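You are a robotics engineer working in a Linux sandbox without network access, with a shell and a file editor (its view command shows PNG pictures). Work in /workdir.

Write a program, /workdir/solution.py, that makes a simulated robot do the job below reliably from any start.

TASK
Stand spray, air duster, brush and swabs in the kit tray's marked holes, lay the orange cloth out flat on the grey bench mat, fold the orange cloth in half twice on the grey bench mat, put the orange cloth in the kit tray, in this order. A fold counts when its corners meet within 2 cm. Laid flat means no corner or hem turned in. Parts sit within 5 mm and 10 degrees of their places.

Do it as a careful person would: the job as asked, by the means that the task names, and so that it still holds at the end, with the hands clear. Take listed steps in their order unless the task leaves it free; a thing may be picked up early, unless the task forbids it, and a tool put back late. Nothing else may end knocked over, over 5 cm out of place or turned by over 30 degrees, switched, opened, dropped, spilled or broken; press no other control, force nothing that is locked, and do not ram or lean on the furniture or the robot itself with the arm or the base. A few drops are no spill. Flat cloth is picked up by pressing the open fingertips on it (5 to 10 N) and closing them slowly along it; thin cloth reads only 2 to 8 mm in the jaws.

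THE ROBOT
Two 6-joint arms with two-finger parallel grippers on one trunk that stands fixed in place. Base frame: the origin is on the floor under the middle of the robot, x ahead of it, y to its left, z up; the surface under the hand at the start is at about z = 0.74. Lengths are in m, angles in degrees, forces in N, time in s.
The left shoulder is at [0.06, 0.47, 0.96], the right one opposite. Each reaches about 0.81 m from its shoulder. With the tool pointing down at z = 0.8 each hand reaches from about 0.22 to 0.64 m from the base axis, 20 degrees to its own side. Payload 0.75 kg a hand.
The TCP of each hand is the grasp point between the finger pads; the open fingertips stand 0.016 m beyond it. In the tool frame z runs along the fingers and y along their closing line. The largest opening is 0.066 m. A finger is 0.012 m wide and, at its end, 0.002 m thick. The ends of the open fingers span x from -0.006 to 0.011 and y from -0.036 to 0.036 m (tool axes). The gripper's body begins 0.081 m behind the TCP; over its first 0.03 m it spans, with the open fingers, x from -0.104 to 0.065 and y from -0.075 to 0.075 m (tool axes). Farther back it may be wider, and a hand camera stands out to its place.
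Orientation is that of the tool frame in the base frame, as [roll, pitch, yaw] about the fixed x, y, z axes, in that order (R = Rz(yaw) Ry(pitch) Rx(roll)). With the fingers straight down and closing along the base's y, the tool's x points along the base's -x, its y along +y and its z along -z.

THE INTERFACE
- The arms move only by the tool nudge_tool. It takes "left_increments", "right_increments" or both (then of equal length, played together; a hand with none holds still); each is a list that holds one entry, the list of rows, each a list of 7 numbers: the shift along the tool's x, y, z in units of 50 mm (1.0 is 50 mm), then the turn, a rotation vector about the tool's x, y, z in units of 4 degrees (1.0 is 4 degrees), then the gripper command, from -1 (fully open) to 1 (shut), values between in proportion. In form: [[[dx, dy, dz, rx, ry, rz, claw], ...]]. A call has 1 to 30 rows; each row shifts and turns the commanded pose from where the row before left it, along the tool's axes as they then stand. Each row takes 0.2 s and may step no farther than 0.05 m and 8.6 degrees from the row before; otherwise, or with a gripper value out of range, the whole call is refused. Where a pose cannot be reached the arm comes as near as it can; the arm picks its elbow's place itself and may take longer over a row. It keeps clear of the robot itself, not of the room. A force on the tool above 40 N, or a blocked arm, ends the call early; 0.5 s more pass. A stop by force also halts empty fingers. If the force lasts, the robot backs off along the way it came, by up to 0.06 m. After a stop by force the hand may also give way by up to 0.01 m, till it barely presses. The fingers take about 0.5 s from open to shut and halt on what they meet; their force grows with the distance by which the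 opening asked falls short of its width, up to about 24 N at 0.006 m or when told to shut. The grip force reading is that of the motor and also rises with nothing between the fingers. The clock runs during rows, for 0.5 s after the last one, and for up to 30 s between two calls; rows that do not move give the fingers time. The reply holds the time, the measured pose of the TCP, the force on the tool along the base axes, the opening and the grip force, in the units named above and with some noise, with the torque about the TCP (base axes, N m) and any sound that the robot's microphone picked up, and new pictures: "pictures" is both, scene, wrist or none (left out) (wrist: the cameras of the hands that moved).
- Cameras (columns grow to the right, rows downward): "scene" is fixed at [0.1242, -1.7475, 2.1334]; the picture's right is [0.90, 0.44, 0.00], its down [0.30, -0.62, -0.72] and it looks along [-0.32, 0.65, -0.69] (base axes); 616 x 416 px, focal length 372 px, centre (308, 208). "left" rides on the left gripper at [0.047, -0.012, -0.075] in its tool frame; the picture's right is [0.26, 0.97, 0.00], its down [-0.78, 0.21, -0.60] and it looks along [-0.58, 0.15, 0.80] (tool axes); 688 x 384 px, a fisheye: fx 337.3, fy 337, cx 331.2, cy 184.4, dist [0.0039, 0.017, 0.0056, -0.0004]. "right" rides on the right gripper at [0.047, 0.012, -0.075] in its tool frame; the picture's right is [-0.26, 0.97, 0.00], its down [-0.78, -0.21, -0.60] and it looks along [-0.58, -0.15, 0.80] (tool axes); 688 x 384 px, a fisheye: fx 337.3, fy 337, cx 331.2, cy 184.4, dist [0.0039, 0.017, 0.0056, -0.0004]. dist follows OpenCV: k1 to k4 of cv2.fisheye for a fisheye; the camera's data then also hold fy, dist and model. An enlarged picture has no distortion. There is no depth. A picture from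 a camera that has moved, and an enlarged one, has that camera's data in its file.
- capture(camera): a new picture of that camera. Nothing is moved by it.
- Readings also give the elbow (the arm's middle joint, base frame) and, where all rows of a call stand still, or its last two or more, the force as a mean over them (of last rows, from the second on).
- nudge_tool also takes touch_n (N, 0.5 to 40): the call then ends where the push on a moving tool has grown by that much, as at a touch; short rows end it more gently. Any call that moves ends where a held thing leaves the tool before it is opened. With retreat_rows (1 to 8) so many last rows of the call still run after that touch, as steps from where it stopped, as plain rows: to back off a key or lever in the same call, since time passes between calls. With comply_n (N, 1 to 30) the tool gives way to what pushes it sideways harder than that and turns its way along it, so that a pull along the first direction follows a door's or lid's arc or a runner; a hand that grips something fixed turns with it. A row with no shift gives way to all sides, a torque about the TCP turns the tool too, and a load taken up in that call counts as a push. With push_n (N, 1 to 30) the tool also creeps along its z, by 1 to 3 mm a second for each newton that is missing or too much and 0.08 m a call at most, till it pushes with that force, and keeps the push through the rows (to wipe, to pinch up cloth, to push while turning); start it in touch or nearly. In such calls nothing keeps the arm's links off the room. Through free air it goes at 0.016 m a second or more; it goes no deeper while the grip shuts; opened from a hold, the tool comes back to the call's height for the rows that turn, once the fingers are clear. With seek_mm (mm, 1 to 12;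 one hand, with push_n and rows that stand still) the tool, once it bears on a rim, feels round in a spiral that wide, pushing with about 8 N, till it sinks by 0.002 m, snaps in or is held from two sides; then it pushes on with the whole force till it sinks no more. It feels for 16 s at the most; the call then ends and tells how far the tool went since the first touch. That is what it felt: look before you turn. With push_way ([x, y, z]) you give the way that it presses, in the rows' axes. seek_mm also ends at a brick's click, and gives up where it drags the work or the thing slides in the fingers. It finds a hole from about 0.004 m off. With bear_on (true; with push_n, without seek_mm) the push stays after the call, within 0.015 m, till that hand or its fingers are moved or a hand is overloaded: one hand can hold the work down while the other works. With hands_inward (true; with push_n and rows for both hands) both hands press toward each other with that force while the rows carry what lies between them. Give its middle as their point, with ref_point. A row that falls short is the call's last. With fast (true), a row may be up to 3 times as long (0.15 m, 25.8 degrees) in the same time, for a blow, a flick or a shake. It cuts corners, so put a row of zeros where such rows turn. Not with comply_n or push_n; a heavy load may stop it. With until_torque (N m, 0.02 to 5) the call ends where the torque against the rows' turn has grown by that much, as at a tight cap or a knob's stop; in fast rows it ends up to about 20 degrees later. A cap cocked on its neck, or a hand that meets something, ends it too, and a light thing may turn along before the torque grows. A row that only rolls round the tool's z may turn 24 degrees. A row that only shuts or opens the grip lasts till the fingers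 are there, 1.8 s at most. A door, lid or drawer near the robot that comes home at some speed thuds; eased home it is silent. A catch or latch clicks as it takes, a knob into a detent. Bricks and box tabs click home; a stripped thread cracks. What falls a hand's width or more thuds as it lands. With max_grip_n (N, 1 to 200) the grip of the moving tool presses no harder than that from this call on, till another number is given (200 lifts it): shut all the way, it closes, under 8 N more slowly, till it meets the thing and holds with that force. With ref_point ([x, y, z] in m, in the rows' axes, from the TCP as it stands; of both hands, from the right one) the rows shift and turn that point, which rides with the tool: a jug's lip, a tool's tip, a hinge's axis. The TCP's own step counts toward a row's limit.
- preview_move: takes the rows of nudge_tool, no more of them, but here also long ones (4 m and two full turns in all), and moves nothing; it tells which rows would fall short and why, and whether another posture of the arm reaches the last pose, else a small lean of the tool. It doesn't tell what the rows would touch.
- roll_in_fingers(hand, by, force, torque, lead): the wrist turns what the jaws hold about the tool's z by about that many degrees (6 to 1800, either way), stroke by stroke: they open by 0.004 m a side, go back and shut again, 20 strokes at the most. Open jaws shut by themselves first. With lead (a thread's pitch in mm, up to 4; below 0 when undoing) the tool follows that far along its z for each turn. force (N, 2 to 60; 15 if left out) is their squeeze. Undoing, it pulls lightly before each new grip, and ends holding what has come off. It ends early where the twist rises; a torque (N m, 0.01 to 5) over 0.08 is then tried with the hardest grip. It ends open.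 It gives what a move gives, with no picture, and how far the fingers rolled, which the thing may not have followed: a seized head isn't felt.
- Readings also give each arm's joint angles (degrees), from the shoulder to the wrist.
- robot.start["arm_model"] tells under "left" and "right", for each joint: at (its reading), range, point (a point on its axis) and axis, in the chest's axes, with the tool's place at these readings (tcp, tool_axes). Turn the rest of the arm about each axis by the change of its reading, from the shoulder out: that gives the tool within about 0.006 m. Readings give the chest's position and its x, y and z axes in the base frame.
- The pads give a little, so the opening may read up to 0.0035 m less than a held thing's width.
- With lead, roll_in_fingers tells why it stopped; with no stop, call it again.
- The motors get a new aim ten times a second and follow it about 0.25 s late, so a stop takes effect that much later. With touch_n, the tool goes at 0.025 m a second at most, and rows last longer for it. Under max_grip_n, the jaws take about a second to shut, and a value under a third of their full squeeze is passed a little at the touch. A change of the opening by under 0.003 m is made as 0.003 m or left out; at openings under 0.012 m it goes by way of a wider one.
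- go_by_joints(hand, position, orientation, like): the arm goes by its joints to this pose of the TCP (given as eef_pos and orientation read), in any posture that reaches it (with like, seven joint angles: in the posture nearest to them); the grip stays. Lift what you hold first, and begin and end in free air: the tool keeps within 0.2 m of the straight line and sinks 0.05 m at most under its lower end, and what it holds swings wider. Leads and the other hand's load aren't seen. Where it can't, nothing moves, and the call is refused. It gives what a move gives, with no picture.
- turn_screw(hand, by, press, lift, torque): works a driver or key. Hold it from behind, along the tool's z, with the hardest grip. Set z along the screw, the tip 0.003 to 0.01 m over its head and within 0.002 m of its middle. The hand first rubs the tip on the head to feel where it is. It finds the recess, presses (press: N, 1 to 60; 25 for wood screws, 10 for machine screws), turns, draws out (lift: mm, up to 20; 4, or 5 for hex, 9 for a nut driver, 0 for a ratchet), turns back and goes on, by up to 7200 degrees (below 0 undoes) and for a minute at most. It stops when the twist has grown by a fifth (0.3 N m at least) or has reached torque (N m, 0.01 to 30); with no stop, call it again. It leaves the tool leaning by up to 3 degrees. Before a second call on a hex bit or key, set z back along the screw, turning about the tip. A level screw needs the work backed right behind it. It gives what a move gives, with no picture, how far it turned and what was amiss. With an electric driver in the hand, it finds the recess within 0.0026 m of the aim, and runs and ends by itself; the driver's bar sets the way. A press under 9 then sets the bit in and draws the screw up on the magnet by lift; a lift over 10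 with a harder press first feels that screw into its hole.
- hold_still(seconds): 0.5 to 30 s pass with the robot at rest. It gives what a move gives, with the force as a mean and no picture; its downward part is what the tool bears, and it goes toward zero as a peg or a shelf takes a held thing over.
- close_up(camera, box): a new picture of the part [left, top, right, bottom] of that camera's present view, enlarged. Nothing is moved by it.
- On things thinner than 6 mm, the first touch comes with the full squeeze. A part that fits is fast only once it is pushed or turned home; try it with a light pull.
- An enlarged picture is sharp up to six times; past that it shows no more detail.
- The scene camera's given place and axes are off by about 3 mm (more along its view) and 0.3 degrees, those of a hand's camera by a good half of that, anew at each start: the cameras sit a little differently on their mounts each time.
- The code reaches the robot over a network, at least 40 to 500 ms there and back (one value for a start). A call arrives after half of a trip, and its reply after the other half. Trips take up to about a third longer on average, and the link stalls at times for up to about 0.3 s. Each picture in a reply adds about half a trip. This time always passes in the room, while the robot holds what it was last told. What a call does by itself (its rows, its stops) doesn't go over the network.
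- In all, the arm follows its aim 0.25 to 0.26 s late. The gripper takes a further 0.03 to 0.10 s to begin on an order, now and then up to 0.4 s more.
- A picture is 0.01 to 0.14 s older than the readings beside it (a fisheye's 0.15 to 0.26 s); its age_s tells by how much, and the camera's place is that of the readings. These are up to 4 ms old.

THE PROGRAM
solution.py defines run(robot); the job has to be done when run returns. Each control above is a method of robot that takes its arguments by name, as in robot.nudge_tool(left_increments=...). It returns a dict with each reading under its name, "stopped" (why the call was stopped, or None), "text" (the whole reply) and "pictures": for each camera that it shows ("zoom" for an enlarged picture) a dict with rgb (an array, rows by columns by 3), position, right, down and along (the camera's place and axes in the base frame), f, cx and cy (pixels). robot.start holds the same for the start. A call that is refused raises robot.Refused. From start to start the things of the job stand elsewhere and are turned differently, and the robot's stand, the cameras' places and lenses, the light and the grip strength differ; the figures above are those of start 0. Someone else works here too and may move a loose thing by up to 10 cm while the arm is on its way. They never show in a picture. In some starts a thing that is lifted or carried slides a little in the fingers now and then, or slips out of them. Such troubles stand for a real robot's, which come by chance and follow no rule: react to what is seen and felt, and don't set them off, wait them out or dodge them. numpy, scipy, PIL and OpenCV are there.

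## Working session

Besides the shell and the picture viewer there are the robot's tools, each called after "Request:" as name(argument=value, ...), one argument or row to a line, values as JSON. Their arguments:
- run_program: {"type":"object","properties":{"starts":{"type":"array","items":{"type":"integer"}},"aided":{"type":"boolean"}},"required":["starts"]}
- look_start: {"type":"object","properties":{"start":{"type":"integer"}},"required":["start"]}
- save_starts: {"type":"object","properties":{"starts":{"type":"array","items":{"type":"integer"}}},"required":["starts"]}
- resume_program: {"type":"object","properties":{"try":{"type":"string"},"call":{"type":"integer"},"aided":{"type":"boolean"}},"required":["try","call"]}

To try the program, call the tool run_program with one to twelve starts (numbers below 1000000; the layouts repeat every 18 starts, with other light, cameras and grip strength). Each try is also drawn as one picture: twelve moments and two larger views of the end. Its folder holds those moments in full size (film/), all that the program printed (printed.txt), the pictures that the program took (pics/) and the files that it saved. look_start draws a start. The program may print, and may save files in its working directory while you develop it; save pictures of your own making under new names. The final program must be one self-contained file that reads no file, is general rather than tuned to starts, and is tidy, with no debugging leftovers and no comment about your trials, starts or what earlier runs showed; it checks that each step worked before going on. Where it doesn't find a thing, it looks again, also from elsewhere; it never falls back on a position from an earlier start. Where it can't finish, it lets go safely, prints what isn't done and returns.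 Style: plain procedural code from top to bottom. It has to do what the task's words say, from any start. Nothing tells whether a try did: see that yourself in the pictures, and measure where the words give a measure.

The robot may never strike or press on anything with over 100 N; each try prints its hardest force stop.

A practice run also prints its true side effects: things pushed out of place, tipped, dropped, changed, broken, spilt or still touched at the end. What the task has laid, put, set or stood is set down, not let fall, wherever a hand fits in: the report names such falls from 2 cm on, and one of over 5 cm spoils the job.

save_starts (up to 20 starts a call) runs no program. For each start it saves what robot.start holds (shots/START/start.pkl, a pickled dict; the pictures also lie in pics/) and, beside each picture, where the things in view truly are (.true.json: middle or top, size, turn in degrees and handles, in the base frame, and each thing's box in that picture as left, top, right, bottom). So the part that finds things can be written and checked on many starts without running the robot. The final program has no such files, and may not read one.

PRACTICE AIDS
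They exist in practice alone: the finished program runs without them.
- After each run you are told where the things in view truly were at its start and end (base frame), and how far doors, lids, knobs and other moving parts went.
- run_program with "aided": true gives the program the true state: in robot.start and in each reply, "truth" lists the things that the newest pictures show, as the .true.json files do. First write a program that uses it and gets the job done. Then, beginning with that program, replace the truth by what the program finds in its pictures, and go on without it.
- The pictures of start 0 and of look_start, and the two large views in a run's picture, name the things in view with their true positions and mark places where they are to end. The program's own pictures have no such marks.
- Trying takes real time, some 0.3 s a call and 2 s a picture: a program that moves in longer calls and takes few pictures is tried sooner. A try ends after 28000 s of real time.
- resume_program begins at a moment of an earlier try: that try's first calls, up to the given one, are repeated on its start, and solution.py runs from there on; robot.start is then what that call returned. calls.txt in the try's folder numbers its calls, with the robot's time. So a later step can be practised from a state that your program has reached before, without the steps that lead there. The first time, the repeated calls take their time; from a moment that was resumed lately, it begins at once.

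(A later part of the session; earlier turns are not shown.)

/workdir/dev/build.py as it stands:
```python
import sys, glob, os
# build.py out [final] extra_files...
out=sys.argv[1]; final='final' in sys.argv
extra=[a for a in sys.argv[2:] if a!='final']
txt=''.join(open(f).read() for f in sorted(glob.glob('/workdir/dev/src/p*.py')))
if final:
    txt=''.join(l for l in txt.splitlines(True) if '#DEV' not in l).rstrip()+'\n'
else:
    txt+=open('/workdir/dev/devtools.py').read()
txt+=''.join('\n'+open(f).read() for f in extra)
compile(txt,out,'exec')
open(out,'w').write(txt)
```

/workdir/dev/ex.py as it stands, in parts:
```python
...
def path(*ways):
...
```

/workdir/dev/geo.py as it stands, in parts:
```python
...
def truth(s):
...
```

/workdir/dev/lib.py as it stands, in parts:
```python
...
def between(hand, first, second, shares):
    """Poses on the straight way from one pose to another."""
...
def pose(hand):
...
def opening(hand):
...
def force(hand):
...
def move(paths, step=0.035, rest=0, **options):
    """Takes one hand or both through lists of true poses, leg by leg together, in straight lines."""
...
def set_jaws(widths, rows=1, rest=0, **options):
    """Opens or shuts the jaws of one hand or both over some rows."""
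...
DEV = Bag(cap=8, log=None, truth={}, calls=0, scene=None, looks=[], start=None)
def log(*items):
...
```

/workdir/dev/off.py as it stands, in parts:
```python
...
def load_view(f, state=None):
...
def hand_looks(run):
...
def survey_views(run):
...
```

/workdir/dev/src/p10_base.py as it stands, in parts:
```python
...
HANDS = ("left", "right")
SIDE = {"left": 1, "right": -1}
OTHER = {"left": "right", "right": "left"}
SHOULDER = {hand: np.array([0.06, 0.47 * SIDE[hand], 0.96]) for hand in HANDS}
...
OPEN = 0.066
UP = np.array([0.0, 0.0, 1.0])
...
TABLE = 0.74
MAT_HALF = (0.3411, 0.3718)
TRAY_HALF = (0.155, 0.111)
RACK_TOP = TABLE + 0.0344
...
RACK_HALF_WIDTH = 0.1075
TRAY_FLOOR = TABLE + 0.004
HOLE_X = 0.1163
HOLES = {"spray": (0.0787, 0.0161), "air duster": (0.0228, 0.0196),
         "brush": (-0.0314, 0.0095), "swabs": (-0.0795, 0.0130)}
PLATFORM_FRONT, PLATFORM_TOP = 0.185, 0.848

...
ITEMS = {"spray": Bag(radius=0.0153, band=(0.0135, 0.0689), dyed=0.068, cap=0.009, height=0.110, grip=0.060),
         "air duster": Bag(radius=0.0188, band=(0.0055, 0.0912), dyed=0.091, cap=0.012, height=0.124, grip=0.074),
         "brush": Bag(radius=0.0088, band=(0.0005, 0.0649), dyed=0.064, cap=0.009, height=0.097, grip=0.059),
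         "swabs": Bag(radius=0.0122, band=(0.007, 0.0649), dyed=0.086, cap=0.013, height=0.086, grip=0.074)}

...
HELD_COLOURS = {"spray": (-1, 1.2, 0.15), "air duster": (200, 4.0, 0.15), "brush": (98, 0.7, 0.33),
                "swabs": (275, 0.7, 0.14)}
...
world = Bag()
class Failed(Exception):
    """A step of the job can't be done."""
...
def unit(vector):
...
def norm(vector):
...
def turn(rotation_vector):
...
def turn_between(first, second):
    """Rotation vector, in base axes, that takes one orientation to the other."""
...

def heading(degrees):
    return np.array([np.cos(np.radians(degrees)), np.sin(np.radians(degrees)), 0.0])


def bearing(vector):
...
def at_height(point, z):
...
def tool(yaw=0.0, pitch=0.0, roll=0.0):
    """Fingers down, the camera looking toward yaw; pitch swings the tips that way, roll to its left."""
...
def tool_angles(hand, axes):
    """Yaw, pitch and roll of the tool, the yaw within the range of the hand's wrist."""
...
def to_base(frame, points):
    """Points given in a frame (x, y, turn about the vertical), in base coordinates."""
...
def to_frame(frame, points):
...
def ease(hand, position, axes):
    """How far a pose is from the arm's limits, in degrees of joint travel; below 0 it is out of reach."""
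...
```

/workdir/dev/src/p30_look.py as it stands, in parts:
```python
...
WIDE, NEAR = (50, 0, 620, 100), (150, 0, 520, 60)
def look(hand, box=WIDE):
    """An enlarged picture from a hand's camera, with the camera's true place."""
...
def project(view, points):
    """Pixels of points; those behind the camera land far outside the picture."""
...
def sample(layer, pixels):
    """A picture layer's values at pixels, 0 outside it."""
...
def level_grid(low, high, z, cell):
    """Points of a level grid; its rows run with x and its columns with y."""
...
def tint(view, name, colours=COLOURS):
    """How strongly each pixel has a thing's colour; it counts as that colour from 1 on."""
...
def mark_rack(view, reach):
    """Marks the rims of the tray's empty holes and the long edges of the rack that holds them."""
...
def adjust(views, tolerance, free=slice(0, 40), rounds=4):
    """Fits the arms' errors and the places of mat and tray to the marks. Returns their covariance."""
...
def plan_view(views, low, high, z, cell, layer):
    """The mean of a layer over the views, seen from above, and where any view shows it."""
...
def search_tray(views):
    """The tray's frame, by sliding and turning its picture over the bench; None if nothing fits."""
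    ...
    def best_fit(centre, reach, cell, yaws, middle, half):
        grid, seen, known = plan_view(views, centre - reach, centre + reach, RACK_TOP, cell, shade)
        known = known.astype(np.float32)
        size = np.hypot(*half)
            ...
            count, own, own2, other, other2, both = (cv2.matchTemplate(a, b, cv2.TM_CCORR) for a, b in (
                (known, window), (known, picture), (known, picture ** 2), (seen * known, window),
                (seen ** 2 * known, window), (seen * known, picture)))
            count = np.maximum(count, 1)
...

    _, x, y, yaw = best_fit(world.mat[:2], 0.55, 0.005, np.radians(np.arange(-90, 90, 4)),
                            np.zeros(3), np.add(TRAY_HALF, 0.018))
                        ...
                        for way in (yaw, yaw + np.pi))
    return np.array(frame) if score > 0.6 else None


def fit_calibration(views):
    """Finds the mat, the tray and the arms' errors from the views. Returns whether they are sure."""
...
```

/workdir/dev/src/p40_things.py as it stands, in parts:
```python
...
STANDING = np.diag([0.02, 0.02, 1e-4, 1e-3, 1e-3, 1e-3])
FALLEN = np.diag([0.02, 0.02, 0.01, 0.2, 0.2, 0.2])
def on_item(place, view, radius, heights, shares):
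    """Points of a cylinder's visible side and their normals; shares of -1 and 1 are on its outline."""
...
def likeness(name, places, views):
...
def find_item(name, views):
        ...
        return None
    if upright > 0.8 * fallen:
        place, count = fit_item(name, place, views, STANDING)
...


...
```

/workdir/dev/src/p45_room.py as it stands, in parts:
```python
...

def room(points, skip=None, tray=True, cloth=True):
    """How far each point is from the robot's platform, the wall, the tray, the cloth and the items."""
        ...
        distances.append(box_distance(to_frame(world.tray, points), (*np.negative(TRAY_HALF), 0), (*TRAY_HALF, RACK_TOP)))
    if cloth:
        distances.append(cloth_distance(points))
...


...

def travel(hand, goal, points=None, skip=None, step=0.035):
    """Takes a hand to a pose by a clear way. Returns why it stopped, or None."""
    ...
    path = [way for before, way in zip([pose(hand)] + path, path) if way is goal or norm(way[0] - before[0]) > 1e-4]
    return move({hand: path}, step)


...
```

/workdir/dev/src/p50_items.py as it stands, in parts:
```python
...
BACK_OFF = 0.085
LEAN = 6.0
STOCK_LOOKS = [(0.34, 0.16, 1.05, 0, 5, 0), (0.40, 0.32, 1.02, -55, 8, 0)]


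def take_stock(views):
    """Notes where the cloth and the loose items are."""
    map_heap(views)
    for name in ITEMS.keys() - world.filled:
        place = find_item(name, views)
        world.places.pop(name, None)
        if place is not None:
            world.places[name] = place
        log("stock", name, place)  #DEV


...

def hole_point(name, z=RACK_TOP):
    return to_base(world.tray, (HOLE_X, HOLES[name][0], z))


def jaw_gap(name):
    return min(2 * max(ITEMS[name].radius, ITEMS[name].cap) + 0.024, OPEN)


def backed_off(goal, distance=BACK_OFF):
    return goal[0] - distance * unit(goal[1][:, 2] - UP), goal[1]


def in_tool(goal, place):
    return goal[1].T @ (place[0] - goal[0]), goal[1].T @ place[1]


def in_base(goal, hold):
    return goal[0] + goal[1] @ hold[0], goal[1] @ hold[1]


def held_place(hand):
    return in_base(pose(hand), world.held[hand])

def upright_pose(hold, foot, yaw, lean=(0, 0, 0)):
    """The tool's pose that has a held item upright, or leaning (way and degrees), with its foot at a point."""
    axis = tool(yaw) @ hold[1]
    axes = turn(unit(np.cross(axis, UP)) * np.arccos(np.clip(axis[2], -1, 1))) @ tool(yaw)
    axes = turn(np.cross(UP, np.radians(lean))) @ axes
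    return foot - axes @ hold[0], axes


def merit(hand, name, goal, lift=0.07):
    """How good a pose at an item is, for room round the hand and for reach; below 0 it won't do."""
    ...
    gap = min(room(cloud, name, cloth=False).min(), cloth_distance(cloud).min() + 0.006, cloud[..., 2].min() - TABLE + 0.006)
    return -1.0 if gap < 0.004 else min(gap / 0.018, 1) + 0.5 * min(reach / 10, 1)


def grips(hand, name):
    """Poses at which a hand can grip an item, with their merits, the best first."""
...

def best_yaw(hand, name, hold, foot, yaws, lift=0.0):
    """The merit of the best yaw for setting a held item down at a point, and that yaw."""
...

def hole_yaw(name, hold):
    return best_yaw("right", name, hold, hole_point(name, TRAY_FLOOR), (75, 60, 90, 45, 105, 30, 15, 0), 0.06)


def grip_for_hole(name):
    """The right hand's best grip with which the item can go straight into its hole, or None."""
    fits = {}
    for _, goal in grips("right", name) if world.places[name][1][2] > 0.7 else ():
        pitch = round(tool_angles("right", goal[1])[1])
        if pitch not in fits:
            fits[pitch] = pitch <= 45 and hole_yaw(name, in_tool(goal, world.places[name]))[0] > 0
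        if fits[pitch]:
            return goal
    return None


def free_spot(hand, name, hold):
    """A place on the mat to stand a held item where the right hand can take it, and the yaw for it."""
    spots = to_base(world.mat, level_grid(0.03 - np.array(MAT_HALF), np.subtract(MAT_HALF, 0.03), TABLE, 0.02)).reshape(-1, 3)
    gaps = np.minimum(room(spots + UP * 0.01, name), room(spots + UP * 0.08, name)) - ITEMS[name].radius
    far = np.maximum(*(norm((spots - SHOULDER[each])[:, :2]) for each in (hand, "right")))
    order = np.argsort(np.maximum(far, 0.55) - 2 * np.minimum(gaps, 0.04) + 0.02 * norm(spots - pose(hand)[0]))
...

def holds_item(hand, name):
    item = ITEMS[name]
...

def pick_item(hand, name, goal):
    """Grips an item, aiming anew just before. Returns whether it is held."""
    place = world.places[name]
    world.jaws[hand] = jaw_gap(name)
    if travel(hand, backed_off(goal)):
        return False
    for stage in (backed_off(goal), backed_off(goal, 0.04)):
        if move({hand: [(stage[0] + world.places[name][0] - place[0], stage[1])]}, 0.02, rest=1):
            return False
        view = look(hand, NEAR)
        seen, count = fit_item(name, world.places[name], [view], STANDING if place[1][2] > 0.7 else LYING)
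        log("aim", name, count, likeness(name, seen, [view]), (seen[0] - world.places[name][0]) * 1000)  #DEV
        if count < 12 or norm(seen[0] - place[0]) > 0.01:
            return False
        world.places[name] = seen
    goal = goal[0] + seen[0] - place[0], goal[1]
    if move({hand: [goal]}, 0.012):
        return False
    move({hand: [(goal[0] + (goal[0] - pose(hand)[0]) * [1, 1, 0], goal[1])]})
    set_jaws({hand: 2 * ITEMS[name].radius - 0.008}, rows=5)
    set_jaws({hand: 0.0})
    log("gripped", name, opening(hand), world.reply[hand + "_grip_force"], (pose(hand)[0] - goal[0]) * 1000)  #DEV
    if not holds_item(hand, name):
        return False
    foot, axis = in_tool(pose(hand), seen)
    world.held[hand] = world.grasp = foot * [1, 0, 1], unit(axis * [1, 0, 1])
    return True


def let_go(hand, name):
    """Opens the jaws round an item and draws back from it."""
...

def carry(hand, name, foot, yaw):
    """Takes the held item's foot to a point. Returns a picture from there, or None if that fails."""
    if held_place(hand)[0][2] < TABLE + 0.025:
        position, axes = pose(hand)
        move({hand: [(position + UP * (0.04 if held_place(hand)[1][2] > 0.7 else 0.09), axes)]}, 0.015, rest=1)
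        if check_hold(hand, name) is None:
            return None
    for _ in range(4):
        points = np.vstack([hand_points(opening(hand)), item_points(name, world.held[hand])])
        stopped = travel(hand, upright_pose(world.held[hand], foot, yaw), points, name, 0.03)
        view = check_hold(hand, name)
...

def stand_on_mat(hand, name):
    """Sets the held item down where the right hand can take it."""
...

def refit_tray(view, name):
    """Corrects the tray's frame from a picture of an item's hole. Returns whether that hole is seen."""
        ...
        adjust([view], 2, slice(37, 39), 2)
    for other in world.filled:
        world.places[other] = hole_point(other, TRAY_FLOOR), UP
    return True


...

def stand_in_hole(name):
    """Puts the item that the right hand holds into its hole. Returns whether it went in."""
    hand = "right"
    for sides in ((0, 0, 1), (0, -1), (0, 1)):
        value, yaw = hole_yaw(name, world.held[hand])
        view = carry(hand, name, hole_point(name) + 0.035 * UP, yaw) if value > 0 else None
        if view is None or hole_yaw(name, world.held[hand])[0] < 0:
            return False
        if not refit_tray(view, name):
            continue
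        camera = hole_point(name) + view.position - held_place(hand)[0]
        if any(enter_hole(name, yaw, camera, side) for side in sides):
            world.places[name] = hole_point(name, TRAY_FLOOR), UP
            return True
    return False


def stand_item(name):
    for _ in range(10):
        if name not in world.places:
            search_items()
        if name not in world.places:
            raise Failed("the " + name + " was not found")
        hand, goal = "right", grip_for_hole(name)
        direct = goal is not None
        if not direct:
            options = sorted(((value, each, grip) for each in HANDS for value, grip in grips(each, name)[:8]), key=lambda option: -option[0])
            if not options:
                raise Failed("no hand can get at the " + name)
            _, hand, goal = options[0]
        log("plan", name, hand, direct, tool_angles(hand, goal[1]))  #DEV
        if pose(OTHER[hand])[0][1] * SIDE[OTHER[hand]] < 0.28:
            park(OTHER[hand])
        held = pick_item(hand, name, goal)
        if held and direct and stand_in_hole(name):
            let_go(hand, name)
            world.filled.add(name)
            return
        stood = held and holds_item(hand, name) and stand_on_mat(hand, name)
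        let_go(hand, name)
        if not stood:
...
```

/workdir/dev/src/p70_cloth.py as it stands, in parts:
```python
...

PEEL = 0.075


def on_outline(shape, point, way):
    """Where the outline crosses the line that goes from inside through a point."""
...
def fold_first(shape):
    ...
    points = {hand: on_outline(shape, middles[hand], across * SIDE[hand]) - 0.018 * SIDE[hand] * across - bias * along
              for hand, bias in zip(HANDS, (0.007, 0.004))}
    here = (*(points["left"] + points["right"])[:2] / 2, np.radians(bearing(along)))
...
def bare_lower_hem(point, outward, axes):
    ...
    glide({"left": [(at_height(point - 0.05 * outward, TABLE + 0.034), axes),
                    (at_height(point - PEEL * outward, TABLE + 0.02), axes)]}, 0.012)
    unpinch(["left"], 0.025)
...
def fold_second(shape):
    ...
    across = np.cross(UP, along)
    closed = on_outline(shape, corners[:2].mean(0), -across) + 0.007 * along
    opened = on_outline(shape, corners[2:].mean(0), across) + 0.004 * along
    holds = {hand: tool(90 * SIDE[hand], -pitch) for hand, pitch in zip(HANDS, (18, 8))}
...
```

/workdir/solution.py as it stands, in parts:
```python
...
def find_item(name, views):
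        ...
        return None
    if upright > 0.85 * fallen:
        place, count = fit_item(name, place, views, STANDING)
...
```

```bash
cd /workdir && python3 - <<'E'
p='/workdir/dev/src/p40_things.py'; s=open(p).read()
s=s.replace('upright > 0.8 * fallen','upright > 0.85 * fallen')
open(p,'w').write(s)

p='/workdir/dev/src/p10_base.py'; s=open(p).read()
s=s.replace('''TRAY_FLOOR = TABLE + 0.004
''','''TRAY_FLOOR = TABLE + 0.004
BASIN_X, BASIN_HALF = -0.04, (0.11, 0.106)
''')
s=s.replace('height=0.086, grip=0.074','height=0.086, grip=0.062')
s=s.replace('''def heading(degrees):''','''def tilt_to(axis):
    """The least rotation that takes the vertical to an axis."""
    return turn(unit(np.cross(UP, axis)) * np.arccos(np.clip(axis[2], -1, 1)))


def heading(degrees):''')
open(p,'w').write(s)

p='/workdir/dev/src/p45_room.py'; s=open(p).read()
a=s.index('def room('); b=s.index('    if cloth:')
s=s[:a]+'''def basin_depth(points):
    """How far inside the walls of the tray's basin each point is, seen from above; below 0 it is outside."""
    return (BASIN_HALF - abs(to_frame(world.tray, points)[..., :2] - (BASIN_X, 0))).min(-1)


def room(points, skip=None, cloth=True):
    """How far each point is from the robot's platform, the wall, the tray, the cloth and the items."""
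    points = np.asarray(points, float)
    tray = box_distance(to_frame(world.tray, points), (*np.negative(TRAY_HALF), 0), (*TRAY_HALF, RACK_TOP))
    distances = [box_distance(points, (-1, -1, 0), (PLATFORM_FRONT, 1, PLATFORM_TOP)),
                 MAT_HALF[0] - to_frame(world.mat, points)[..., 0], np.hypot(tray, np.maximum(basin_depth(points), 0))]
'''+s[b:]
open(p,'w').write(s)

p='/workdir/dev/src/p50_items.py'; s=open(p).read()
s=s.replace('''def take_stock(views):
    """Notes where the cloth and the loose items are."""
    map_heap(views)
    for name in ITEMS.keys() - world.filled:
        place = find_item(name, views)
        world.places.pop(name, None)
        if place is not None:
            world.places[name] = place
        log("stock", name, place)  #DEV
''','''def look_closely(point, distance=0.26):
    """Pictures of a point from several sides, by the nearer hand."""
    hand, views = min(HANDS, key=lambda hand: norm(point - SHOULDER[hand]) + 0.03 * SIDE[hand]), []
    make_way(hand)
    world.jaws[hand] = OPEN
    for swing in (-70, 0, 70):
        for pitch, share in ((22, 1), (32, 0.7), (45, 0.4), (10, 1), (-15, 1)):
            axes = tool(bearing(point - SHOULDER[hand]) + share * swing, pitch)
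            goal = point - axes @ (CAMERA + [0, 0, distance]), axes
            if ease(hand, *goal) > 3 and room(swept(hand_points(OPEN), [goal])).min() > 0.02:
                if not travel(hand, goal, rest=1):
                    views.append(look(hand))
                break
    return views


def take_stock(views):
    """Notes where the cloth and the loose items are; one that has fallen is looked at closely."""
    map_heap(views)
    for name in sorted(ITEMS.keys() - world.filled):
        world.places.pop(name, None)
        place = find_item(name, views)
        if place is not None and not stands(place):
            world.places[name] = place
            place = find_item(name, views + look_closely(place[0] + 0.04 * place[1])) or place
        if place is not None:
            world.places[name] = place
        log("stock", name, place)  #DEV
''')
s=s.replace('''def hole_point(name, z=RACK_TOP):
    return to_base(world.tray, (HOLE_X, HOLES[name][0], z))
''','''def hole_point(name, z=RACK_TOP):
    return to_base(world.tray, (HOLE_X, HOLES[name][0], z))


def note_filled_holes():
    for name in world.filled:
        world.places[name] = hole_point(name, TRAY_FLOOR), UP


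def find_tray_again():
    """Looks for the tray anew, as someone may have moved it."""
    views = look_closely(to_base(world.tray, (0.06, 0, RACK_TOP)), 0.36)
    frame = search_tray(views)
    log("tray again", frame, world.tray)  #DEV
    if frame is not None:
        world.tray = frame
        for view in views:
            mark_rack(view, 5)
        if any(view.marks for view in views):
            adjust(views, 1.5, slice(37, 40))
        note_filled_holes()
''')
s=s.replace('''    axis = tool(yaw) @ hold[1]
    axes = turn(unit(np.cross(axis, UP)) * np.arccos(np.clip(axis[2], -1, 1))) @ tool(yaw)
    axes = turn(np.cross(UP, np.radians(lean))) @ axes
''','''    axes = turn(np.cross(UP, np.radians(lean))) @ tilt_to(tool(yaw) @ hold[1]).T @ tool(yaw)
''')
a=s.index('def grips('); b=s.index('def best_yaw(')
s=s[:a]+'''def grip_point(name, place):
    """Where the pads go: an item that lies is gripped in its middle, so that it doesn't swing round."""
    return place[0] + place[1] * (ITEMS[name].grip if place[1][2] > 0.7 else max(ITEMS[name].height / 2, 0.05))


def grip_pose(name, place, axes):
    """The tool's pose for gripping an item, with the fingertips no lower than the mat."""
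    position = grip_point(name, place) - axes @ PAD
    lowest = swept(hand_points(jaw_gap(name))[:2 * len(FINGER_POINTS)], [(position, axes)])[..., 2].min()
    return position + np.clip(TABLE + 0.001 - lowest, 0, 0.013) * UP, axes


def grips(hand, name):
    """The ways in which a hand can grip an item, the best first; pitch is that of the tool against the item."""
    place = foot, axis = world.places[name]
    outward = bearing(foot - SHOULDER[hand])
    pitches, first = ((18, 27, 36, 45, 54), outward) if stands(place) else ((18, 27, 36, 45, 54, 61, -42, -48), bearing(axis))
    found = []
    for pitch, swing in product(pitches, range(-180, 180, 15)):
        goal = grip_pose(name, place, tilt_to(axis) @ tool(first + swing, pitch))
        value = merit(hand, name, goal) if goal[1][2, 2] < -0.4 else -1
        if value > 0:
            sight = np.linspace(goal[0] + goal[1] @ CAMERA, foot + 0.015 * axis, 12)
            failures = sum(other == hand and norm(turn_between(axes, goal[1])) < 0.4 for other, axes in world.failed_grips)
            cost = (abs(abs(pitch) - 27) / 60 + 0.3 * (pitch < 0) + 2 * abs(goal[1][2, 1]) + 0.3 * failures
                    + abs((tool_angles(hand, goal[1])[0] - outward + 180) % 360 - 180) / 300
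                    + 0.4 * (room(sight, name, cloth=False).min() < 0.008))
            found.append(Bag(value=value - cost, hand=hand, goal=goal, pitch=pitch))
    return sorted(found, key=lambda grip: -grip.value)


'''+s[b:]
a=s.index('def grip_for_hole('); b=s.index('def free_spot(')
s=s[:a]+'''def grip_for_hole(name):
    """The right hand's best grip with which the item can go straight into its hole, or None."""
    fits = {}
    for grip in grips("right", name) if stands(world.places[name]) else ():
        if grip.pitch not in fits:
            fits[grip.pitch] = grip.pitch <= 45 and hole_yaw(name, in_tool(grip.goal, world.places[name]))[0] > 0
        if fits[grip.pitch]:
            return grip
    return None


'''+s[b:]
s=s.replace('''    gaps = np.minimum(room(spots + UP * 0.01, name), room(spots + UP * 0.08, name)) - ITEMS[name].radius
''','''    spots = spots[basin_depth(spots) < 0]
    gaps = np.minimum(room(spots + UP * 0.01, name), room(spots + UP * 0.08, name)) - ITEMS[name].radius
''')
a=s.index('def pick_item('); b=s.index('def let_go(')
s=s[:a]+'''def pick_item(hand, name, goal):
    """Grips an item, aiming anew just before, and lifts it. Returns whether it is held."""
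    place, axes = world.places[name], goal[1]
    world.jaws[hand] = jaw_gap(name)
    if travel(hand, backed_off(goal)):
        return False
    for distance in (BACK_OFF, 0.04):
        if move({hand: [backed_off(goal, distance)]}, 0.02, rest=1):
            return False
        view = look(hand, NEAR)
        seen, count = fit_item(name, world.places[name], [view], STANDING if stands(place) else FALLEN)
        log("aim", name, count, likeness(name, seen, [view]), (seen[0] - world.places[name][0]) * 1000, seen[1] - place[1])  #DEV
        if count < 16 or norm(grip_point(name, seen) - grip_point(name, place)) > 0.01:
            return False
        world.places[name], goal = seen, grip_pose(name, seen, axes)
    if move({hand: [goal]}, 0.012):
        return False
    move({hand: [(goal[0] + (goal[0] - pose(hand)[0]) * [1, 1, 0], axes)]})
    set_jaws({hand: 2 * ITEMS[name].radius - 0.008}, rows=5)
    set_jaws({hand: 0.0})
    log("gripped", name, opening(hand), world.reply[hand + "_grip_force"], (pose(hand)[0] - goal[0]) * 1000)  #DEV
    if not holds_item(hand, name):
        return False
    foot, axis = in_tool(pose(hand), seen)
    world.held[hand] = world.grasp = foot * [1, 0, 1], unit(axis * [1, 0, 1])
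    move({hand: [(pose(hand)[0] + UP * (0.04 if seen[1][2] > 0.7 else 0.06), pose(hand)[1])]}, 0.015, rest=1)
    return check_hold(hand, name) is not None


'''+s[b:]
s=s.replace('''    if held_place(hand)[0][2] < TABLE + 0.025:
        position, axes = pose(hand)
        move({hand: [(position + UP * (0.04 if held_place(hand)[1][2] > 0.7 else 0.09), axes)]}, 0.015, rest=1)
        if check_hold(hand, name) is None:
            return None
''','')
s=s.replace('''    for other in world.filled:
        world.places[other] = hole_point(other, TRAY_FLOOR), UP
    return True
''','''    note_filled_holes()
    return True
''')
a=s.index('def stand_in_hole(')
s=s[:a]+'''def stand_in_hole(name):
    """Puts the item that the right hand holds into its hole. Returns whether it went in."""
    hand = "right"
    for sides in ((0, 0, 1), (0, -1), (0, 1)):
        value, yaw = hole_yaw(name, world.held[hand])
        view = carry(hand, name, hole_point(name) + 0.035 * UP, yaw) if value > 0 else None
        if view is None or hole_yaw(name, world.held[hand])[0] < 0:
            return False
        if refit_tray(view, name):
            camera = hole_point(name) + view.position - held_place(hand)[0]
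            if any(enter_hole(name, yaw, camera, side) for side in sides):
                world.places[name] = hole_point(name, TRAY_FLOOR), UP
                return True
    return False


def sits_in_hole(name, view):
    """Whether the item's colour is seen where it would stand out of the rack."""
    item = ITEMS[name]
    heights = np.linspace(RACK_TOP - TRAY_FLOOR + 0.004, item.band[1] - 0.004, 8)
    pixels = project(view, on_item((hole_point(name, TRAY_FLOOR), UP), view, item.radius, heights, (-0.4, 0, 0.4))[0])
    view.tints = {}
    log("sits", name, (sample(tint(view, name, HELD_COLOURS), pixels) > 1).mean())  #DEV
    return (sample(tint(view, name, HELD_COLOURS), pixels) > 1).mean() > 0.6


def stand_item(name):
    """Stands an item in its hole, by way of the mat where the right hand can't take it as it is."""
    world.failed_grips = []
    for _ in range(12):
        if name not in world.places:
            search_items()
        if name not in world.places:
            raise Failed("the " + name + " was not found")
        if norm(world.places[name][0] - hole_point(name, TRAY_FLOOR)) < 0.008 and world.places[name][1][2] > 0.99:
            world.filled.add(name)
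            return
        direct = grip_for_hole(name)
        grip = direct or max(grips("left", name) + grips("right", name), key=lambda grip: grip.value, default=None)
        if grip is None:
            raise Failed("no hand can get at the " + name)
        hand = grip.hand
        log("plan", name, hand, bool(direct), grip.pitch, tool_angles(hand, grip.goal[1]))  #DEV
        make_way(hand)
        held = pick_item(hand, name, grip.goal)
        entered = held and direct and stand_in_hole(name)
        stood = held and not entered and holds_item(hand, name) and stand_on_mat(hand, name)
        let_go(hand, name)
        if entered and sits_in_hole(name, look(hand, NEAR)):
            world.filled.add(name)
            return
        if held and direct:
            find_tray_again()
        if not stood:
            world.failed_grips.append((hand, grip.goal[1]))
            search_items()
    raise Failed("the " + name + " could not be stood in its hole")


'''
open(p,'w').write(s)

p='/workdir/dev/src/p45_room.py'; s=open(p).read()
s=s.replace('def travel(hand, goal, points=None, skip=None, step=0.035):','def travel(hand, goal, points=None, skip=None, step=0.035, rest=0):').replace('return move({hand: path}, step)\n','return move({hand: path}, step, rest)\n')
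s=s.rstrip()+'''


def make_way(hand):
    """Has the other hand out of this one's way."""
    if pose(OTHER[hand])[0][1] * SIDE[OTHER[hand]] < 0.28:
        park(OTHER[hand])


'''
open(p,'w').write(s)
p='/workdir/dev/src/p30_look.py'; s=open(p).read()
E
grep -n "tray=" dev/src/*.py; grep -n "world.filled, world.places" dev/src/*.py
cat > dev/an27.py <<'E'
from off import *
import time
lib.log=lambda *a: None
for run,calls in (('039_start13',[230,233]),('039_start13',[344,347]),('039_start13',[260,263]),('039_start0',[256,269]),('039_start11',[249]),('039_start10',[240])):
    fs=[f for f in hand_looks(run) if int(os.path.basename(f)[:4]) in calls or int(os.path.basename(f)[:4])-1 in calls]
    V=[v for v in map(load_view,fs) if v.hand=='right']
    t0=time.time(); print(run,calls,len(V),search_tray(V),world.tray,'%.1f'%(time.time()-t0))
V=[load_view(f) for f in hand_looks('039_start13') if int(os.path.basename(f)[:4]) in [229,230,232,233]]
world.failed_grips=[]; map_heap(V); world.places['swabs']=find_item('swabs',V)
t0=time.time()
for h in HANDS:
    for g in grips(h,'swabs')[:3]: print(h,round(g.value,2),g.pitch,tool_angles(h,g.goal[1]).round(),g.goal[0])
print(time.time()-t0)
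for name in ITEMS:
  for foot,ax in (((0.42,0.2,0),0),((0.42,0.2,0),90),((0.42,0.2,0),180),((0.25,0.05,0),0),((0.25,0.05,0),90),((0.3,0.05,0),180),((0.6,0.1,0),0),((0.6,0.1,0),180),((0.7,0.35,0),-90),((.3,-.29,0.004),30),((0.53,-0.1,0),45)):
    world.heap=[]; world.places={name:(np.array(foot)+[0,0,TABLE+ITEMS[name].radius],heading(ax))}
    g=max(grips('left',name)+grips('right',name),key=lambda g:g.value,default=None)
    if name in('brush','air duster'): print(name,foot,ax,g and (g.hand,round(g.value,2),g.pitch,tool_angles(g.hand,g.goal[1]).round(),g.goal[0][2].round(4)))
E
cd dev && python3 an27.py
```

```text
dev/src/p35_survey.py:19:    world.filled, world.places, world.held, world.heap = set(), {}, {}, []
039_start13 [230, 233] 2 None [ 0.3578 -0.2955 -0.0087] 0.3
039_start13 [344, 347] 2 None [ 0.3571 -0.2967 -0.0087] 0.3
039_start13 [260, 263] 2 None [ 0.3578 -0.2955 -0.0087] 0.3
039_start0 [256, 269] 1 None [ 0.3564 -0.2981 -0.0098] 0.3
039_start11 [249] 1 None [ 0.3486 -0.1914 -0.0008] 0.3
039_start10 [240] 1 None [ 0.3495 -0.2933 -0.0012] 0.3
0.34266185760498047
air duster (0.42, 0.2, 0) 0 ('left', np.float64(-0.56), 61, array([ -8., -28., -17.]), np.float64(0.7642))
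air duster (0.42, 0.2, 0) 90 ('left', np.float64(0.31), -42, array([-90.,  48.,   0.]), np.float64(0.761))
air duster (0.42, 0.2, 0) 180 ('left', np.float64(0.36), -42, array([ 0., 48., -0.]), np.float64(0.761))
air duster (0.25, 0.05, 0) 0 ('left', np.float64(0.18), 61, array([  0., -29.,   0.]), np.float64(0.7573))
air duster (0.25, 0.05, 0) 90 ('left', np.float64(-0.68), -42, array([-61.,  40., -41.]), np.float64(0.773))
air duster (0.3, 0.05, 0) 180 None
air duster (0.6, 0.1, 0) 0 None
air duster (0.6, 0.1, 0) 180 ('left', np.float64(0.37), -42, array([ 0., 48., -0.]), np.float64(0.761))
air duster (0.7, 0.35, 0) -90 None
air duster (0.3, -0.29, 0.004) 30 ('right', np.float64(0.28), 61, array([ 30., -29.,   0.]), np.float64(0.7613))
air duster (0.53, -0.1, 0) 45 None
brush (0.42, 0.2, 0) 0 ('left', np.float64(-0.44), 61, array([ -8., -28., -17.]), np.float64(0.7604))
brush (0.42, 0.2, 0) 90 ('left', np.float64(0.16), -42, array([-90.,  48.,   0.]), np.float64(0.7584))
brush (0.42, 0.2, 0) 180 ('left', np.float64(0.22), -42, array([ 0., 48., -0.]), np.float64(0.7584))
brush (0.25, 0.05, 0) 0 ('left', np.float64(0.19), 54, array([  0., -36.,   0.]), np.float64(0.7551))
brush (0.25, 0.05, 0) 90 ('left', np.float64(-0.82), 61, array([ 98., -28.,  17.]), np.float64(0.7604))
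brush (0.3, 0.05, 0) 180 None
brush (0.6, 0.1, 0) 0 None
brush (0.6, 0.1, 0) 180 ('left', np.float64(0.22), -42, array([ 0., 48., -0.]), np.float64(0.7584))
brush (0.7, 0.35, 0) -90 None
brush (0.3, -0.29, 0.004) 30 ('right', np.float64(0.3), 61, array([ 30., -29.,   0.]), np.float64(0.756))
brush (0.53, -0.1, 0) 45 None
```

```bash
cd /workdir && python3 - <<'E'
p='/workdir/dev/src/p30_look.py'; s=open(p).read()
s=s.replace('''    return np.array(frame) if score > 0.6 else None''','''    log("tray search", score, frame)  #DEV
    return np.array(frame) if score > 0.6 else None''')
open(p,'w').write(s)
E
cat > dev/an28.py <<'E'
from off import *
lib.log=lambda *a: print('  ',a[1].round(2),np.round(a[2],4))
for run,calls in (('039_start13',[230,233]),('039_start13',[344,347]),('039_start13',[260,263]),('014_start1',range(150,260)),('014_start5',range(150,300))):
    fs=[f for f in hand_looks(run) if int(os.path.basename(f)[:4]) in calls]
    V=[v for v in map(load_view,fs) if v.hand=='right' and v.position[2]>1.0][:3]
    print(run,calls,len(V),world.tray); V and search_tray(V)
V=survey_views('039_start0'); search_tray([v for v in V if v.hand=='right']); print(world.tray)
E
cd dev && python3 an28.py; cd ..; python3 dev/looks.py 3 500 039_start13 230 233 344
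```

```text
039_start13 [230, 233] 2 [ 0.3578 -0.2955 -0.0087]
   0.52 [ 0.3586 -0.2909 -0.0175]
039_start13 [344, 347] 2 [ 0.3571 -0.2967 -0.0087]
   0.52 [ 0.3602 -0.2862  3.1241]
039_start13 [260, 263] 2 [ 0.3578 -0.2955 -0.0087]
   0.53 [ 0.3586 -0.2919 -0.0175]
014_start1 range(150, 260) 0 [ 0.3561 -0.2888  0.0062]
014_start5 range(150, 300) 2 [ 0.3531 -0.2449 -0.0024]
   0.76 [ 0.3541 -0.2407 -0.0175]
   0.84 [ 0.357  -0.2944 -0.0175]
[ 0.3568 -0.2969 -0.0098]
```

View /workdir/pics/m.png

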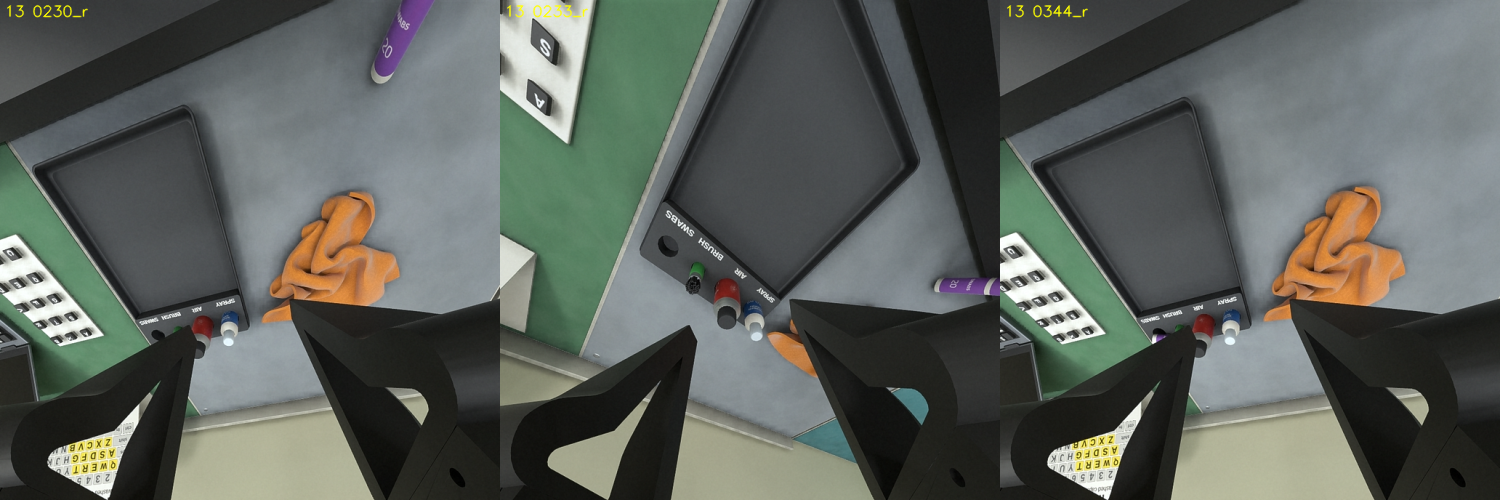

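```bash
cd /workdir && python3 - <<'E'
p='/workdir/dev/src/p30_look.py'; s=open(p).read()
a=s.index('    _, x, y, yaw = best_fit(world.mat[:2]'); b=s.index('def fit_calibration')
s=s[:a]+'''    # Once the tray has been seen, its heading is about known, and things in the holes blur its picture.
    known = world.tray is not None
    yaws = world.tray[2] + np.radians(np.arange(-32, 33, 4)) if known else np.radians(np.arange(-90, 90, 4))
    _, x, y, yaw = best_fit(world.mat[:2], 0.55, 0.005, yaws, np.zeros(3), np.add(TRAY_HALF, 0.018))
    middle = np.array([0.118, 0, 0])
    score, *frame = max(best_fit(to_base((x, y, way), middle)[:2], 0.16, 0.0015,
                                 way + np.radians(np.arange(-4, 4.1, 1)), middle, (0.05, 0.12))
                        for way in ([yaw] if known else [yaw, yaw + np.pi]))
    log("tray search", score, frame)  #DEV
    return np.array(frame) if score > (0.35 if known else 0.6) else None


'''+s[b:]
s=s.replace("grid, seen, known = plan_view(views, centre - reach, centre + reach, RACK_TOP, cell, shade)\n        known = known.astype(np.float32)","grid, seen, shown = plan_view(views, centre - reach, centre + reach, RACK_TOP, cell, shade)\n        shown = shown.astype(np.float32)")
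s=s.replace('''(known, window), (known, picture), (known, picture ** 2), (seen * known, window),
                (seen ** 2 * known, window), (seen * known, picture)))''','''(shown, window), (shown, picture), (shown, picture ** 2), (seen * shown, window),
                (seen ** 2 * shown, window), (seen * shown, picture)))''')
open(p,'w').write(s)

p='/workdir/dev/src/p45_room.py'; s=open(p).read()
s=s.replace("box_distance(points, (-1, -1, 0), (PLATFORM_FRONT, 1, PLATFORM_TOP))","box_distance(points, (-1, -1, PLATFORM_Z[0]), (PLATFORM_FRONT, 1, PLATFORM_Z[1]))")
open(p,'w').write(s)
p='/workdir/dev/src/p10_base.py'; s=open(p).read()
s=s.replace("PLATFORM_FRONT, PLATFORM_TOP = 0.185, 0.848","PLATFORM_FRONT, PLATFORM_Z = 0.185, (0.79, 0.848)")
open(p,'w').write(s)

p='/workdir/dev/src/p50_items.py'; s=open(p).read()
s=s.replace('''    if frame is not None:
        world.tray = frame
''','''    if frame is not None and (abs(frame - world.tray) > (0.008, 0.008, 0.03)).any():
        world.tray = frame
''')
a=s.index('def grips('); b=s.index('def best_yaw(')
s=s[:a]+'''def grips(hand, name):
    """The ways in which a hand can grip an item, the best first.

    Their pitch is that of the tool against the item; past STEEPEST the item can't be stood up from that grip.
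    """
    place = foot, axis = world.places[name]
    outward = bearing(foot - SHOULDER[hand])
    pitches, first = (18, 27, 36, 45, 54), outward
    if not stands(place):
        pitches, first = (*pitches, STEEPEST, -42, -48, 75, 90, 105, 120, 135, -75, -90, -105, -120), bearing(axis)
    found = []
    for pitch, swing in product(pitches, range(-180, 180, 15)):
        axes = tilt_to(axis) @ tool(first + swing, pitch)
        if axes[2, 2] > -0.4 or abs(axes[2, 1]) > 0.35:
            continue
        goal = grip_pose(name, place, axes)
        value = merit(hand, name, goal)
        if value > 0:
            sight = np.linspace(goal[0] + axes @ CAMERA, foot + 0.015 * axis, 12)
            failures = sum(other == hand and norm(turn_between(tried, axes)) < 0.4 for other, tried in world.failed_grips)
            cost = (abs(abs(pitch) - 27) / 60 + 0.3 * (pitch < 0) + 0.5 * (abs(pitch) > STEEPEST) + 5 * abs(axes[2, 1])
                    + abs((tool_angles(hand, axes)[0] - outward + 180) % 360 - 180) / 300 + 0.3 * failures
                    + 0.4 * (room(sight, name, cloth=False).min() < 0.008))
            found.append(Bag(value=value - cost, hand=hand, goal=goal, pitch=pitch))
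    return sorted(found, key=lambda grip: -grip.value)


'''+s[b:]
s=s.replace('''LEAN = 6.0
''','''LEAN = 6.0
STEEPEST = 61
''')
a=s.index('def best_yaw('); b=s.index('def hole_yaw(')
s=s[:a]+s[b:]
s=s.replace('''    return best_yaw("right", name, hold, hole_point(name, TRAY_FLOOR), (75, 60, 90, 45, 105, 30, 15, 0), 0.06)
''','''    """The merit of the right hand's best yaw for putting a held item in its hole, and that yaw."""
    return max((merit("right", name, upright_pose(hold, hole_point(name, TRAY_FLOOR), yaw), 0.06) - 0.001 * rank, yaw)
               for rank, yaw in enumerate((75, 60, 90, 45, 105, 30, 15, 0)))
''')
a=s.index('def free_spot('); b=s.index('def holds_item(')
s=s[:a]+'''def free_spot(hand, name, lying):
    """Where to set a held item down so that it can be gripped better: its foot, the tool's yaw and the item's lean.

    It is stood where the right hand can take it, or laid with its cap toward this hand's shoulder.
    """
    item, hold, known = ITEMS[name], world.held[hand], world.places[name]
    spots = to_base(world.mat, level_grid(0.03 - np.array(MAT_HALF), np.subtract(MAT_HALF, 0.03), TABLE, 0.02)).reshape(-1, 3)
    spots = spots[basin_depth(spots) < 0]
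    gaps = np.minimum(room(spots + UP * 0.01, name), room(spots + UP * 0.08, name)) - item.radius - 0.04 * lying
    far = np.max([norm((spots - SHOULDER[each])[:, :2]) for each in (hand, hand if lying else "right")], 0)
    order = np.argsort(np.maximum(far, 0.55) - 2 * np.minimum(gaps, 0.04) + 0.02 * norm(spots - pose(hand)[0]))
    try:
        for handy, spot in product((True, False), spots[order][gaps[order] > 0.015][:60]):
            options = []
            for rank, swing in enumerate((0, 30, -30, 60, -60, 120, -120, 180, 150, -150)):
                yaw = bearing(spot - SHOULDER[hand]) + swing
                axis = -np.sign(hold[1][0]) * heading(yaw) if lying else UP
                foot, lean = spot + lying * (item.radius * UP - item.height / 2 * axis), 90 * lying * axis
                if not lying or axis @ unit(SHOULDER[hand] - spot) > 0.4:
                    value = merit(hand, name, upright_pose(hold, foot + 0.006 * lying * UP, yaw, lean), 0.06)
                    options.append((value - 0.001 * rank, foot, yaw, lean))
            value, foot, yaw, lean = max(options, key=lambda option: option[0])
            world.places[name] = foot, unit(lean) if lying else UP
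            if value > 0 and (not handy or lying or grip_for_hole(name)):
                return foot, yaw, lean
        raise Failed("there is no free place on the mat for the " + name)
    finally:
        world.places[name] = known


'''+s[b:]
s=s.replace('def carry(hand, name, foot, yaw):','def carry(hand, name, foot, yaw, lean=(0, 0, 0)):').replace('upright_pose(world.held[hand], foot, yaw), points, name, 0.03)','upright_pose(world.held[hand], foot, yaw, lean), points, name, 0.03)')
a=s.index('def stand_on_mat('); b=s.index('def refit_tray(')
s=s[:a]+'''def set_on_mat(hand, name, lying):
    """Sets the held item down where it can be gripped better. Returns whether it got there."""
    for _ in range(3):
        foot, yaw, lean = free_spot(hand, name, lying)
        log("spot", foot, yaw, lean)  #DEV
        if carry(hand, name, foot + 0.035 * UP, yaw, lean) is not None:
            aim = guide(hand, yaw, foot + (0.006 + 0.006 * lying) * UP, lean)
            lower(hand, yaw, aim, foot[2] - 0.008, force(hand)[2] + 3, lean)
            world.places[name] = at_height(held_place(hand)[0], foot[2]), unit(lean) if lying else UP
            return True
        if not holds_item(hand, name):
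            break
    return False


'''+s[b:]
s=s.replace('''        stood = held and not entered and holds_item(hand, name) and stand_on_mat(hand, name)
''','''        lying = abs(grip.pitch) > STEEPEST
        set_down = held and not entered and holds_item(hand, name) and set_on_mat(hand, name, lying)
''').replace('''        if not stood:
            world.failed_grips.append((hand, grip.goal[1]))
            search_items()
''','''        if not set_down:
            world.failed_grips.append((hand, grip.goal[1]))
        if lying or not set_down:
            search_items()
''')
open(p,'w').write(s)
E
grep -n "best_yaw\|PLATFORM_TOP\|stand_on_mat\|LYING" dev/src/*.py; cd dev && python3 an27.py | sed 's/np.float64//g; s/array//g'
```

```text
039_start13 [230, 233] 2 [ 0.3587 -0.2918 -0.0087] [ 0.3578 -0.2955 -0.0087] 0.2
039_start13 [344, 347] 2 [ 0.3583 -0.292  -0.0087] [ 0.3571 -0.2967 -0.0087] 0.2
039_start13 [260, 263] 2 [ 0.3587 -0.2918 -0.0087] [ 0.3578 -0.2955 -0.0087] 0.2
039_start0 [256, 269] 1 [ 0.3582 -0.2886 -0.0098] [ 0.3564 -0.2981 -0.0098] 0.1
039_start11 [249] 1 [ 0.3508 -0.1749 -0.0008] [ 0.3486 -0.1914 -0.0008] 0.1
039_start10 [240] 1 [ 0.3525 -0.2818 -0.0186] [ 0.3495 -0.2933 -0.0012] 0.2
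0.29135823249816895
air duster (0.42, 0.2, 0) 0 ('left', (-0.48), 75, ([  0., -15.,   0.]), (0.758))
air duster (0.42, 0.2, 0) 90 ('left', (0.31), -42, ([-90.,  48.,   0.]), (0.761))
air duster (0.42, 0.2, 0) 180 ('left', (0.36), -42, ([ 0., 48., -0.]), (0.761))
air duster (0.25, 0.05, 0) 0 ('left', (0.18), 61, ([  0., -29.,   0.]), (0.7573))
air duster (0.25, 0.05, 0) 90 ('left', (-1.59), 61, ([ 98., -28.,  17.]), (0.7642))
air duster (0.3, 0.05, 0) 180 ('right', (-1.0), 90, ([180.,  -0.,   0.]), (0.7588))
air duster (0.6, 0.1, 0) 0 ('left', (-3.15), 135, ([ 15.,  43., -21.]), (0.7668))
air duster (0.6, 0.1, 0) 180 ('left', (0.37), -42, ([ 0., 48., -0.]), (0.761))
air duster (0.7, 0.35, 0) -90 None
air duster (0.3, -0.29, 0.004) 30 ('right', (0.28), 61, ([ 30., -29.,   0.]), (0.7613))
air duster (0.53, -0.1, 0) 45 ('right', (-1.14), 120, ([45., 30.,  0.]), (0.7603))
brush (0.42, 0.2, 0) 0 ('left', (-0.53), 75, ([  0., -15.,   0.]), (0.757))
brush (0.42, 0.2, 0) 90 ('left', (0.16), -42, ([-90.,  48.,   0.]), (0.7584))
brush (0.42, 0.2, 0) 180 ('left', (0.22), -42, ([ 0., 48., -0.]), (0.7584))
brush (0.25, 0.05, 0) 0 ('left', (0.19), 54, ([  0., -36.,   0.]), (0.7551))
brush (0.25, 0.05, 0) 90 ('left', (-1.59), 61, ([ 98., -28.,  17.]), (0.7604))
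brush (0.3, 0.05, 0) 180 ('right', (-1.1), 90, ([180.,  -0.,   0.]), (0.757))
brush (0.6, 0.1, 0) 0 ('left', (-3.07), 135, ([ 15.,  43., -21.]), (0.7638))
brush (0.6, 0.1, 0) 180 ('left', (0.22), -42, ([ 0., 48., -0.]), (0.7584))
brush (0.7, 0.35, 0) -90 None
brush (0.3, -0.29, 0.004) 30 ('right', (0.3), 61, ([ 30., -29.,   0.]), (0.756))
brush (0.53, -0.1, 0) 45 ('right', (-1.18), 120, ([45., 30.,  0.]), (0.7594))
```

```bash
cd /workdir && cat > dev/an29.py <<'E'
from off import *
lib.log=lambda *a: None
V=[load_view(f) for f in hand_looks('039_start13') if int(os.path.basename(f)[:4]) in [229,230,232,233]]
world.failed_grips=[]; map_heap(V); name='swabs'; place=world.places[name]=find_item(name,V); print(place)
for hand in HANDS:
  for pitch in (36,45,54,61,75,90):
    for sw in (0,-15,15):
        axes=tilt_to(place[1])@tool(bearing(place[1])+sw,pitch); goal=grip_pose(name,place,axes)
        poses=[goal,backed_off(goal),(goal[0]+UP*.07,goal[1])]
        cloud=swept(hand_points(jaw_gap(name)),between(hand,goal,poses[1],np.linspace(0,1,6)))
        if sw==0: print(hand,pitch,sw,tool_angles(hand,axes).round(),goal[0].round(3),[round(ease(hand,*p)) for p in poses],room(cloud,name,cloth=False).min().round(4),(cloud[...,2].min()-TABLE).round(4))
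E
cd dev && python3 an29.py
```

```text
(array([0.2308, 0.0356, 0.7476]), array([-0.465 ,  0.0282,  0.8848]))
left 36 0 [-183.    8.    0.] [0.199 0.037 0.803] [30, 27, 28] 0.0 0.0457
left 45 0 [-183.   17.    0.] [0.199 0.037 0.803] [28, 25, 26] 0.0 0.0454
left 54 0 [-183.   26.    0.] [0.199 0.037 0.804] [25, 22, 24] 0.0037 0.0454
left 61 0 [-183.   33.    0.] [0.199 0.037 0.804] [24, 20, 22] 0.0023 0.0458
left 75 0 [-183.   47.    0.] [0.2   0.037 0.805] [18, 15, 19] 0.0001 0.0472
left 90 0 [-183.   62.    0.] [0.201 0.037 0.805] [10, 5, 12] 0.0 0.0385
right 36 0 [177.   8.   0.] [0.199 0.037 0.803] [18, 15, 16] 0.0 0.0457
right 45 0 [177.  17.   0.] [0.199 0.037 0.803] [16, 13, 14] 0.0 0.0454
right 54 0 [177.  26.   0.] [0.199 0.037 0.804] [14, 10, 13] 0.0037 0.0454
right 61 0 [177.  33.   0.] [0.199 0.037 0.804] [13, 8, 11] 0.0023 0.0458
right 75 0 [177.  47.   0.] [0.2   0.037 0.805] [7, 2, 8] 0.0001 0.0472
right 90 0 [177.  62.   0.] [0.201 0.037 0.805] [-3, -26, 3] 0.0 0.0385
```

```bash
cd /workdir && python3 - <<'E'
p='/workdir/dev/src/p50_items.py'; s=open(p).read()
s=s.replace('def merit(hand, name, goal, lift=0.07):','def merit(hand, name, goal, lift=0.07, least=0.004):').replace('return -1.0 if gap < 0.004 else','return -1.0 if gap < least else')
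s=s.replace('        value = merit(hand, name, goal)\n','        value = merit(hand, name, goal, least=0.004 if stands(place) else 0.001)\n')
open(p,'w').write(s)
p='/workdir/dev/src/p70_cloth.py'; s=open(p).read()
s=s.replace('zip(HANDS, (0.007, 0.004))}','zip(HANDS, (0.0085, 0.004))}').replace('-across) + 0.007 * along','-across) + 0.010 * along').replace('across) + 0.004 * along','across) + 0.005 * along')
s=s.replace('''PEEL = 0.075


''','').replace('point - PEEL * outward','point - 0.075 * outward')
open(p,'w').write(s)
E
cat > dev/r_drop.py <<'E'
def sabotage(name, rng):
    grip = max(grips('left', name) + grips('right', name), key=lambda g: g.value)
    make_way(grip.hand); hand = grip.hand
    if not pick_item(hand, name, grip.goal):
        log('sabotage pick failed'); let_go(hand, name); return
    for _ in range(50):
        way = heading(rng.uniform(0, 360))
        foot = np.array([rng.uniform(0.28, 0.5), rng.uniform(0.0, 0.3) if hand == 'left' else rng.uniform(-0.2, 0.1), TABLE + 0.07])
        yaw = bearing(foot - SHOULDER[hand])
        goal = upright_pose(world.held[hand], foot, yaw, 25 * way)
        others = [norm((p[0] - foot)[:2]) for n, p in world.places.items() if n != name]
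        if merit(hand, name, goal) > 0.5 and min(others) > 0.12: break
    carry(hand, name, foot, yaw, 25 * way)
    set_jaws({hand: OPEN}, rest=8)
    world.held.pop(hand, None)
    let_go(hand, name)
    search_items()
    t = DEV.truth[TRUE[name]]; p = world.places.get(name)
    log('DROPPED', name, mine(t['centre']), t['tilt'], p and ((p[0] + p[1] * ITEMS[name].height / 2 - mine(t['centre'])) * 1000, np.degrees(np.arccos(p[1][2]))))


TRUE = {'spray': 'screen spray bottle', 'air duster': 'air duster can', 'brush': 'keyboard brush', 'swabs': 'swab tube'}


def run(robot):
    begin(Spy(robot))
    views = cached_calibration()
    rng = np.random.default_rng(DEV.start)
    take_stock(views) if views else search_items()
    for name in ITEMS:
        world.failed_grips = []
        try:
            sabotage(name, rng)
            stand_item(name)
            log('DONE', name)
        except Failed as e:
            print('FAILED', e); log('FAILED', e)
            for hand in HANDS: let_go(hand, name)
    park(*HANDS)
E
python3 dev/build.py solution.py dev/r_drop.py
```

```text
(no output)
```

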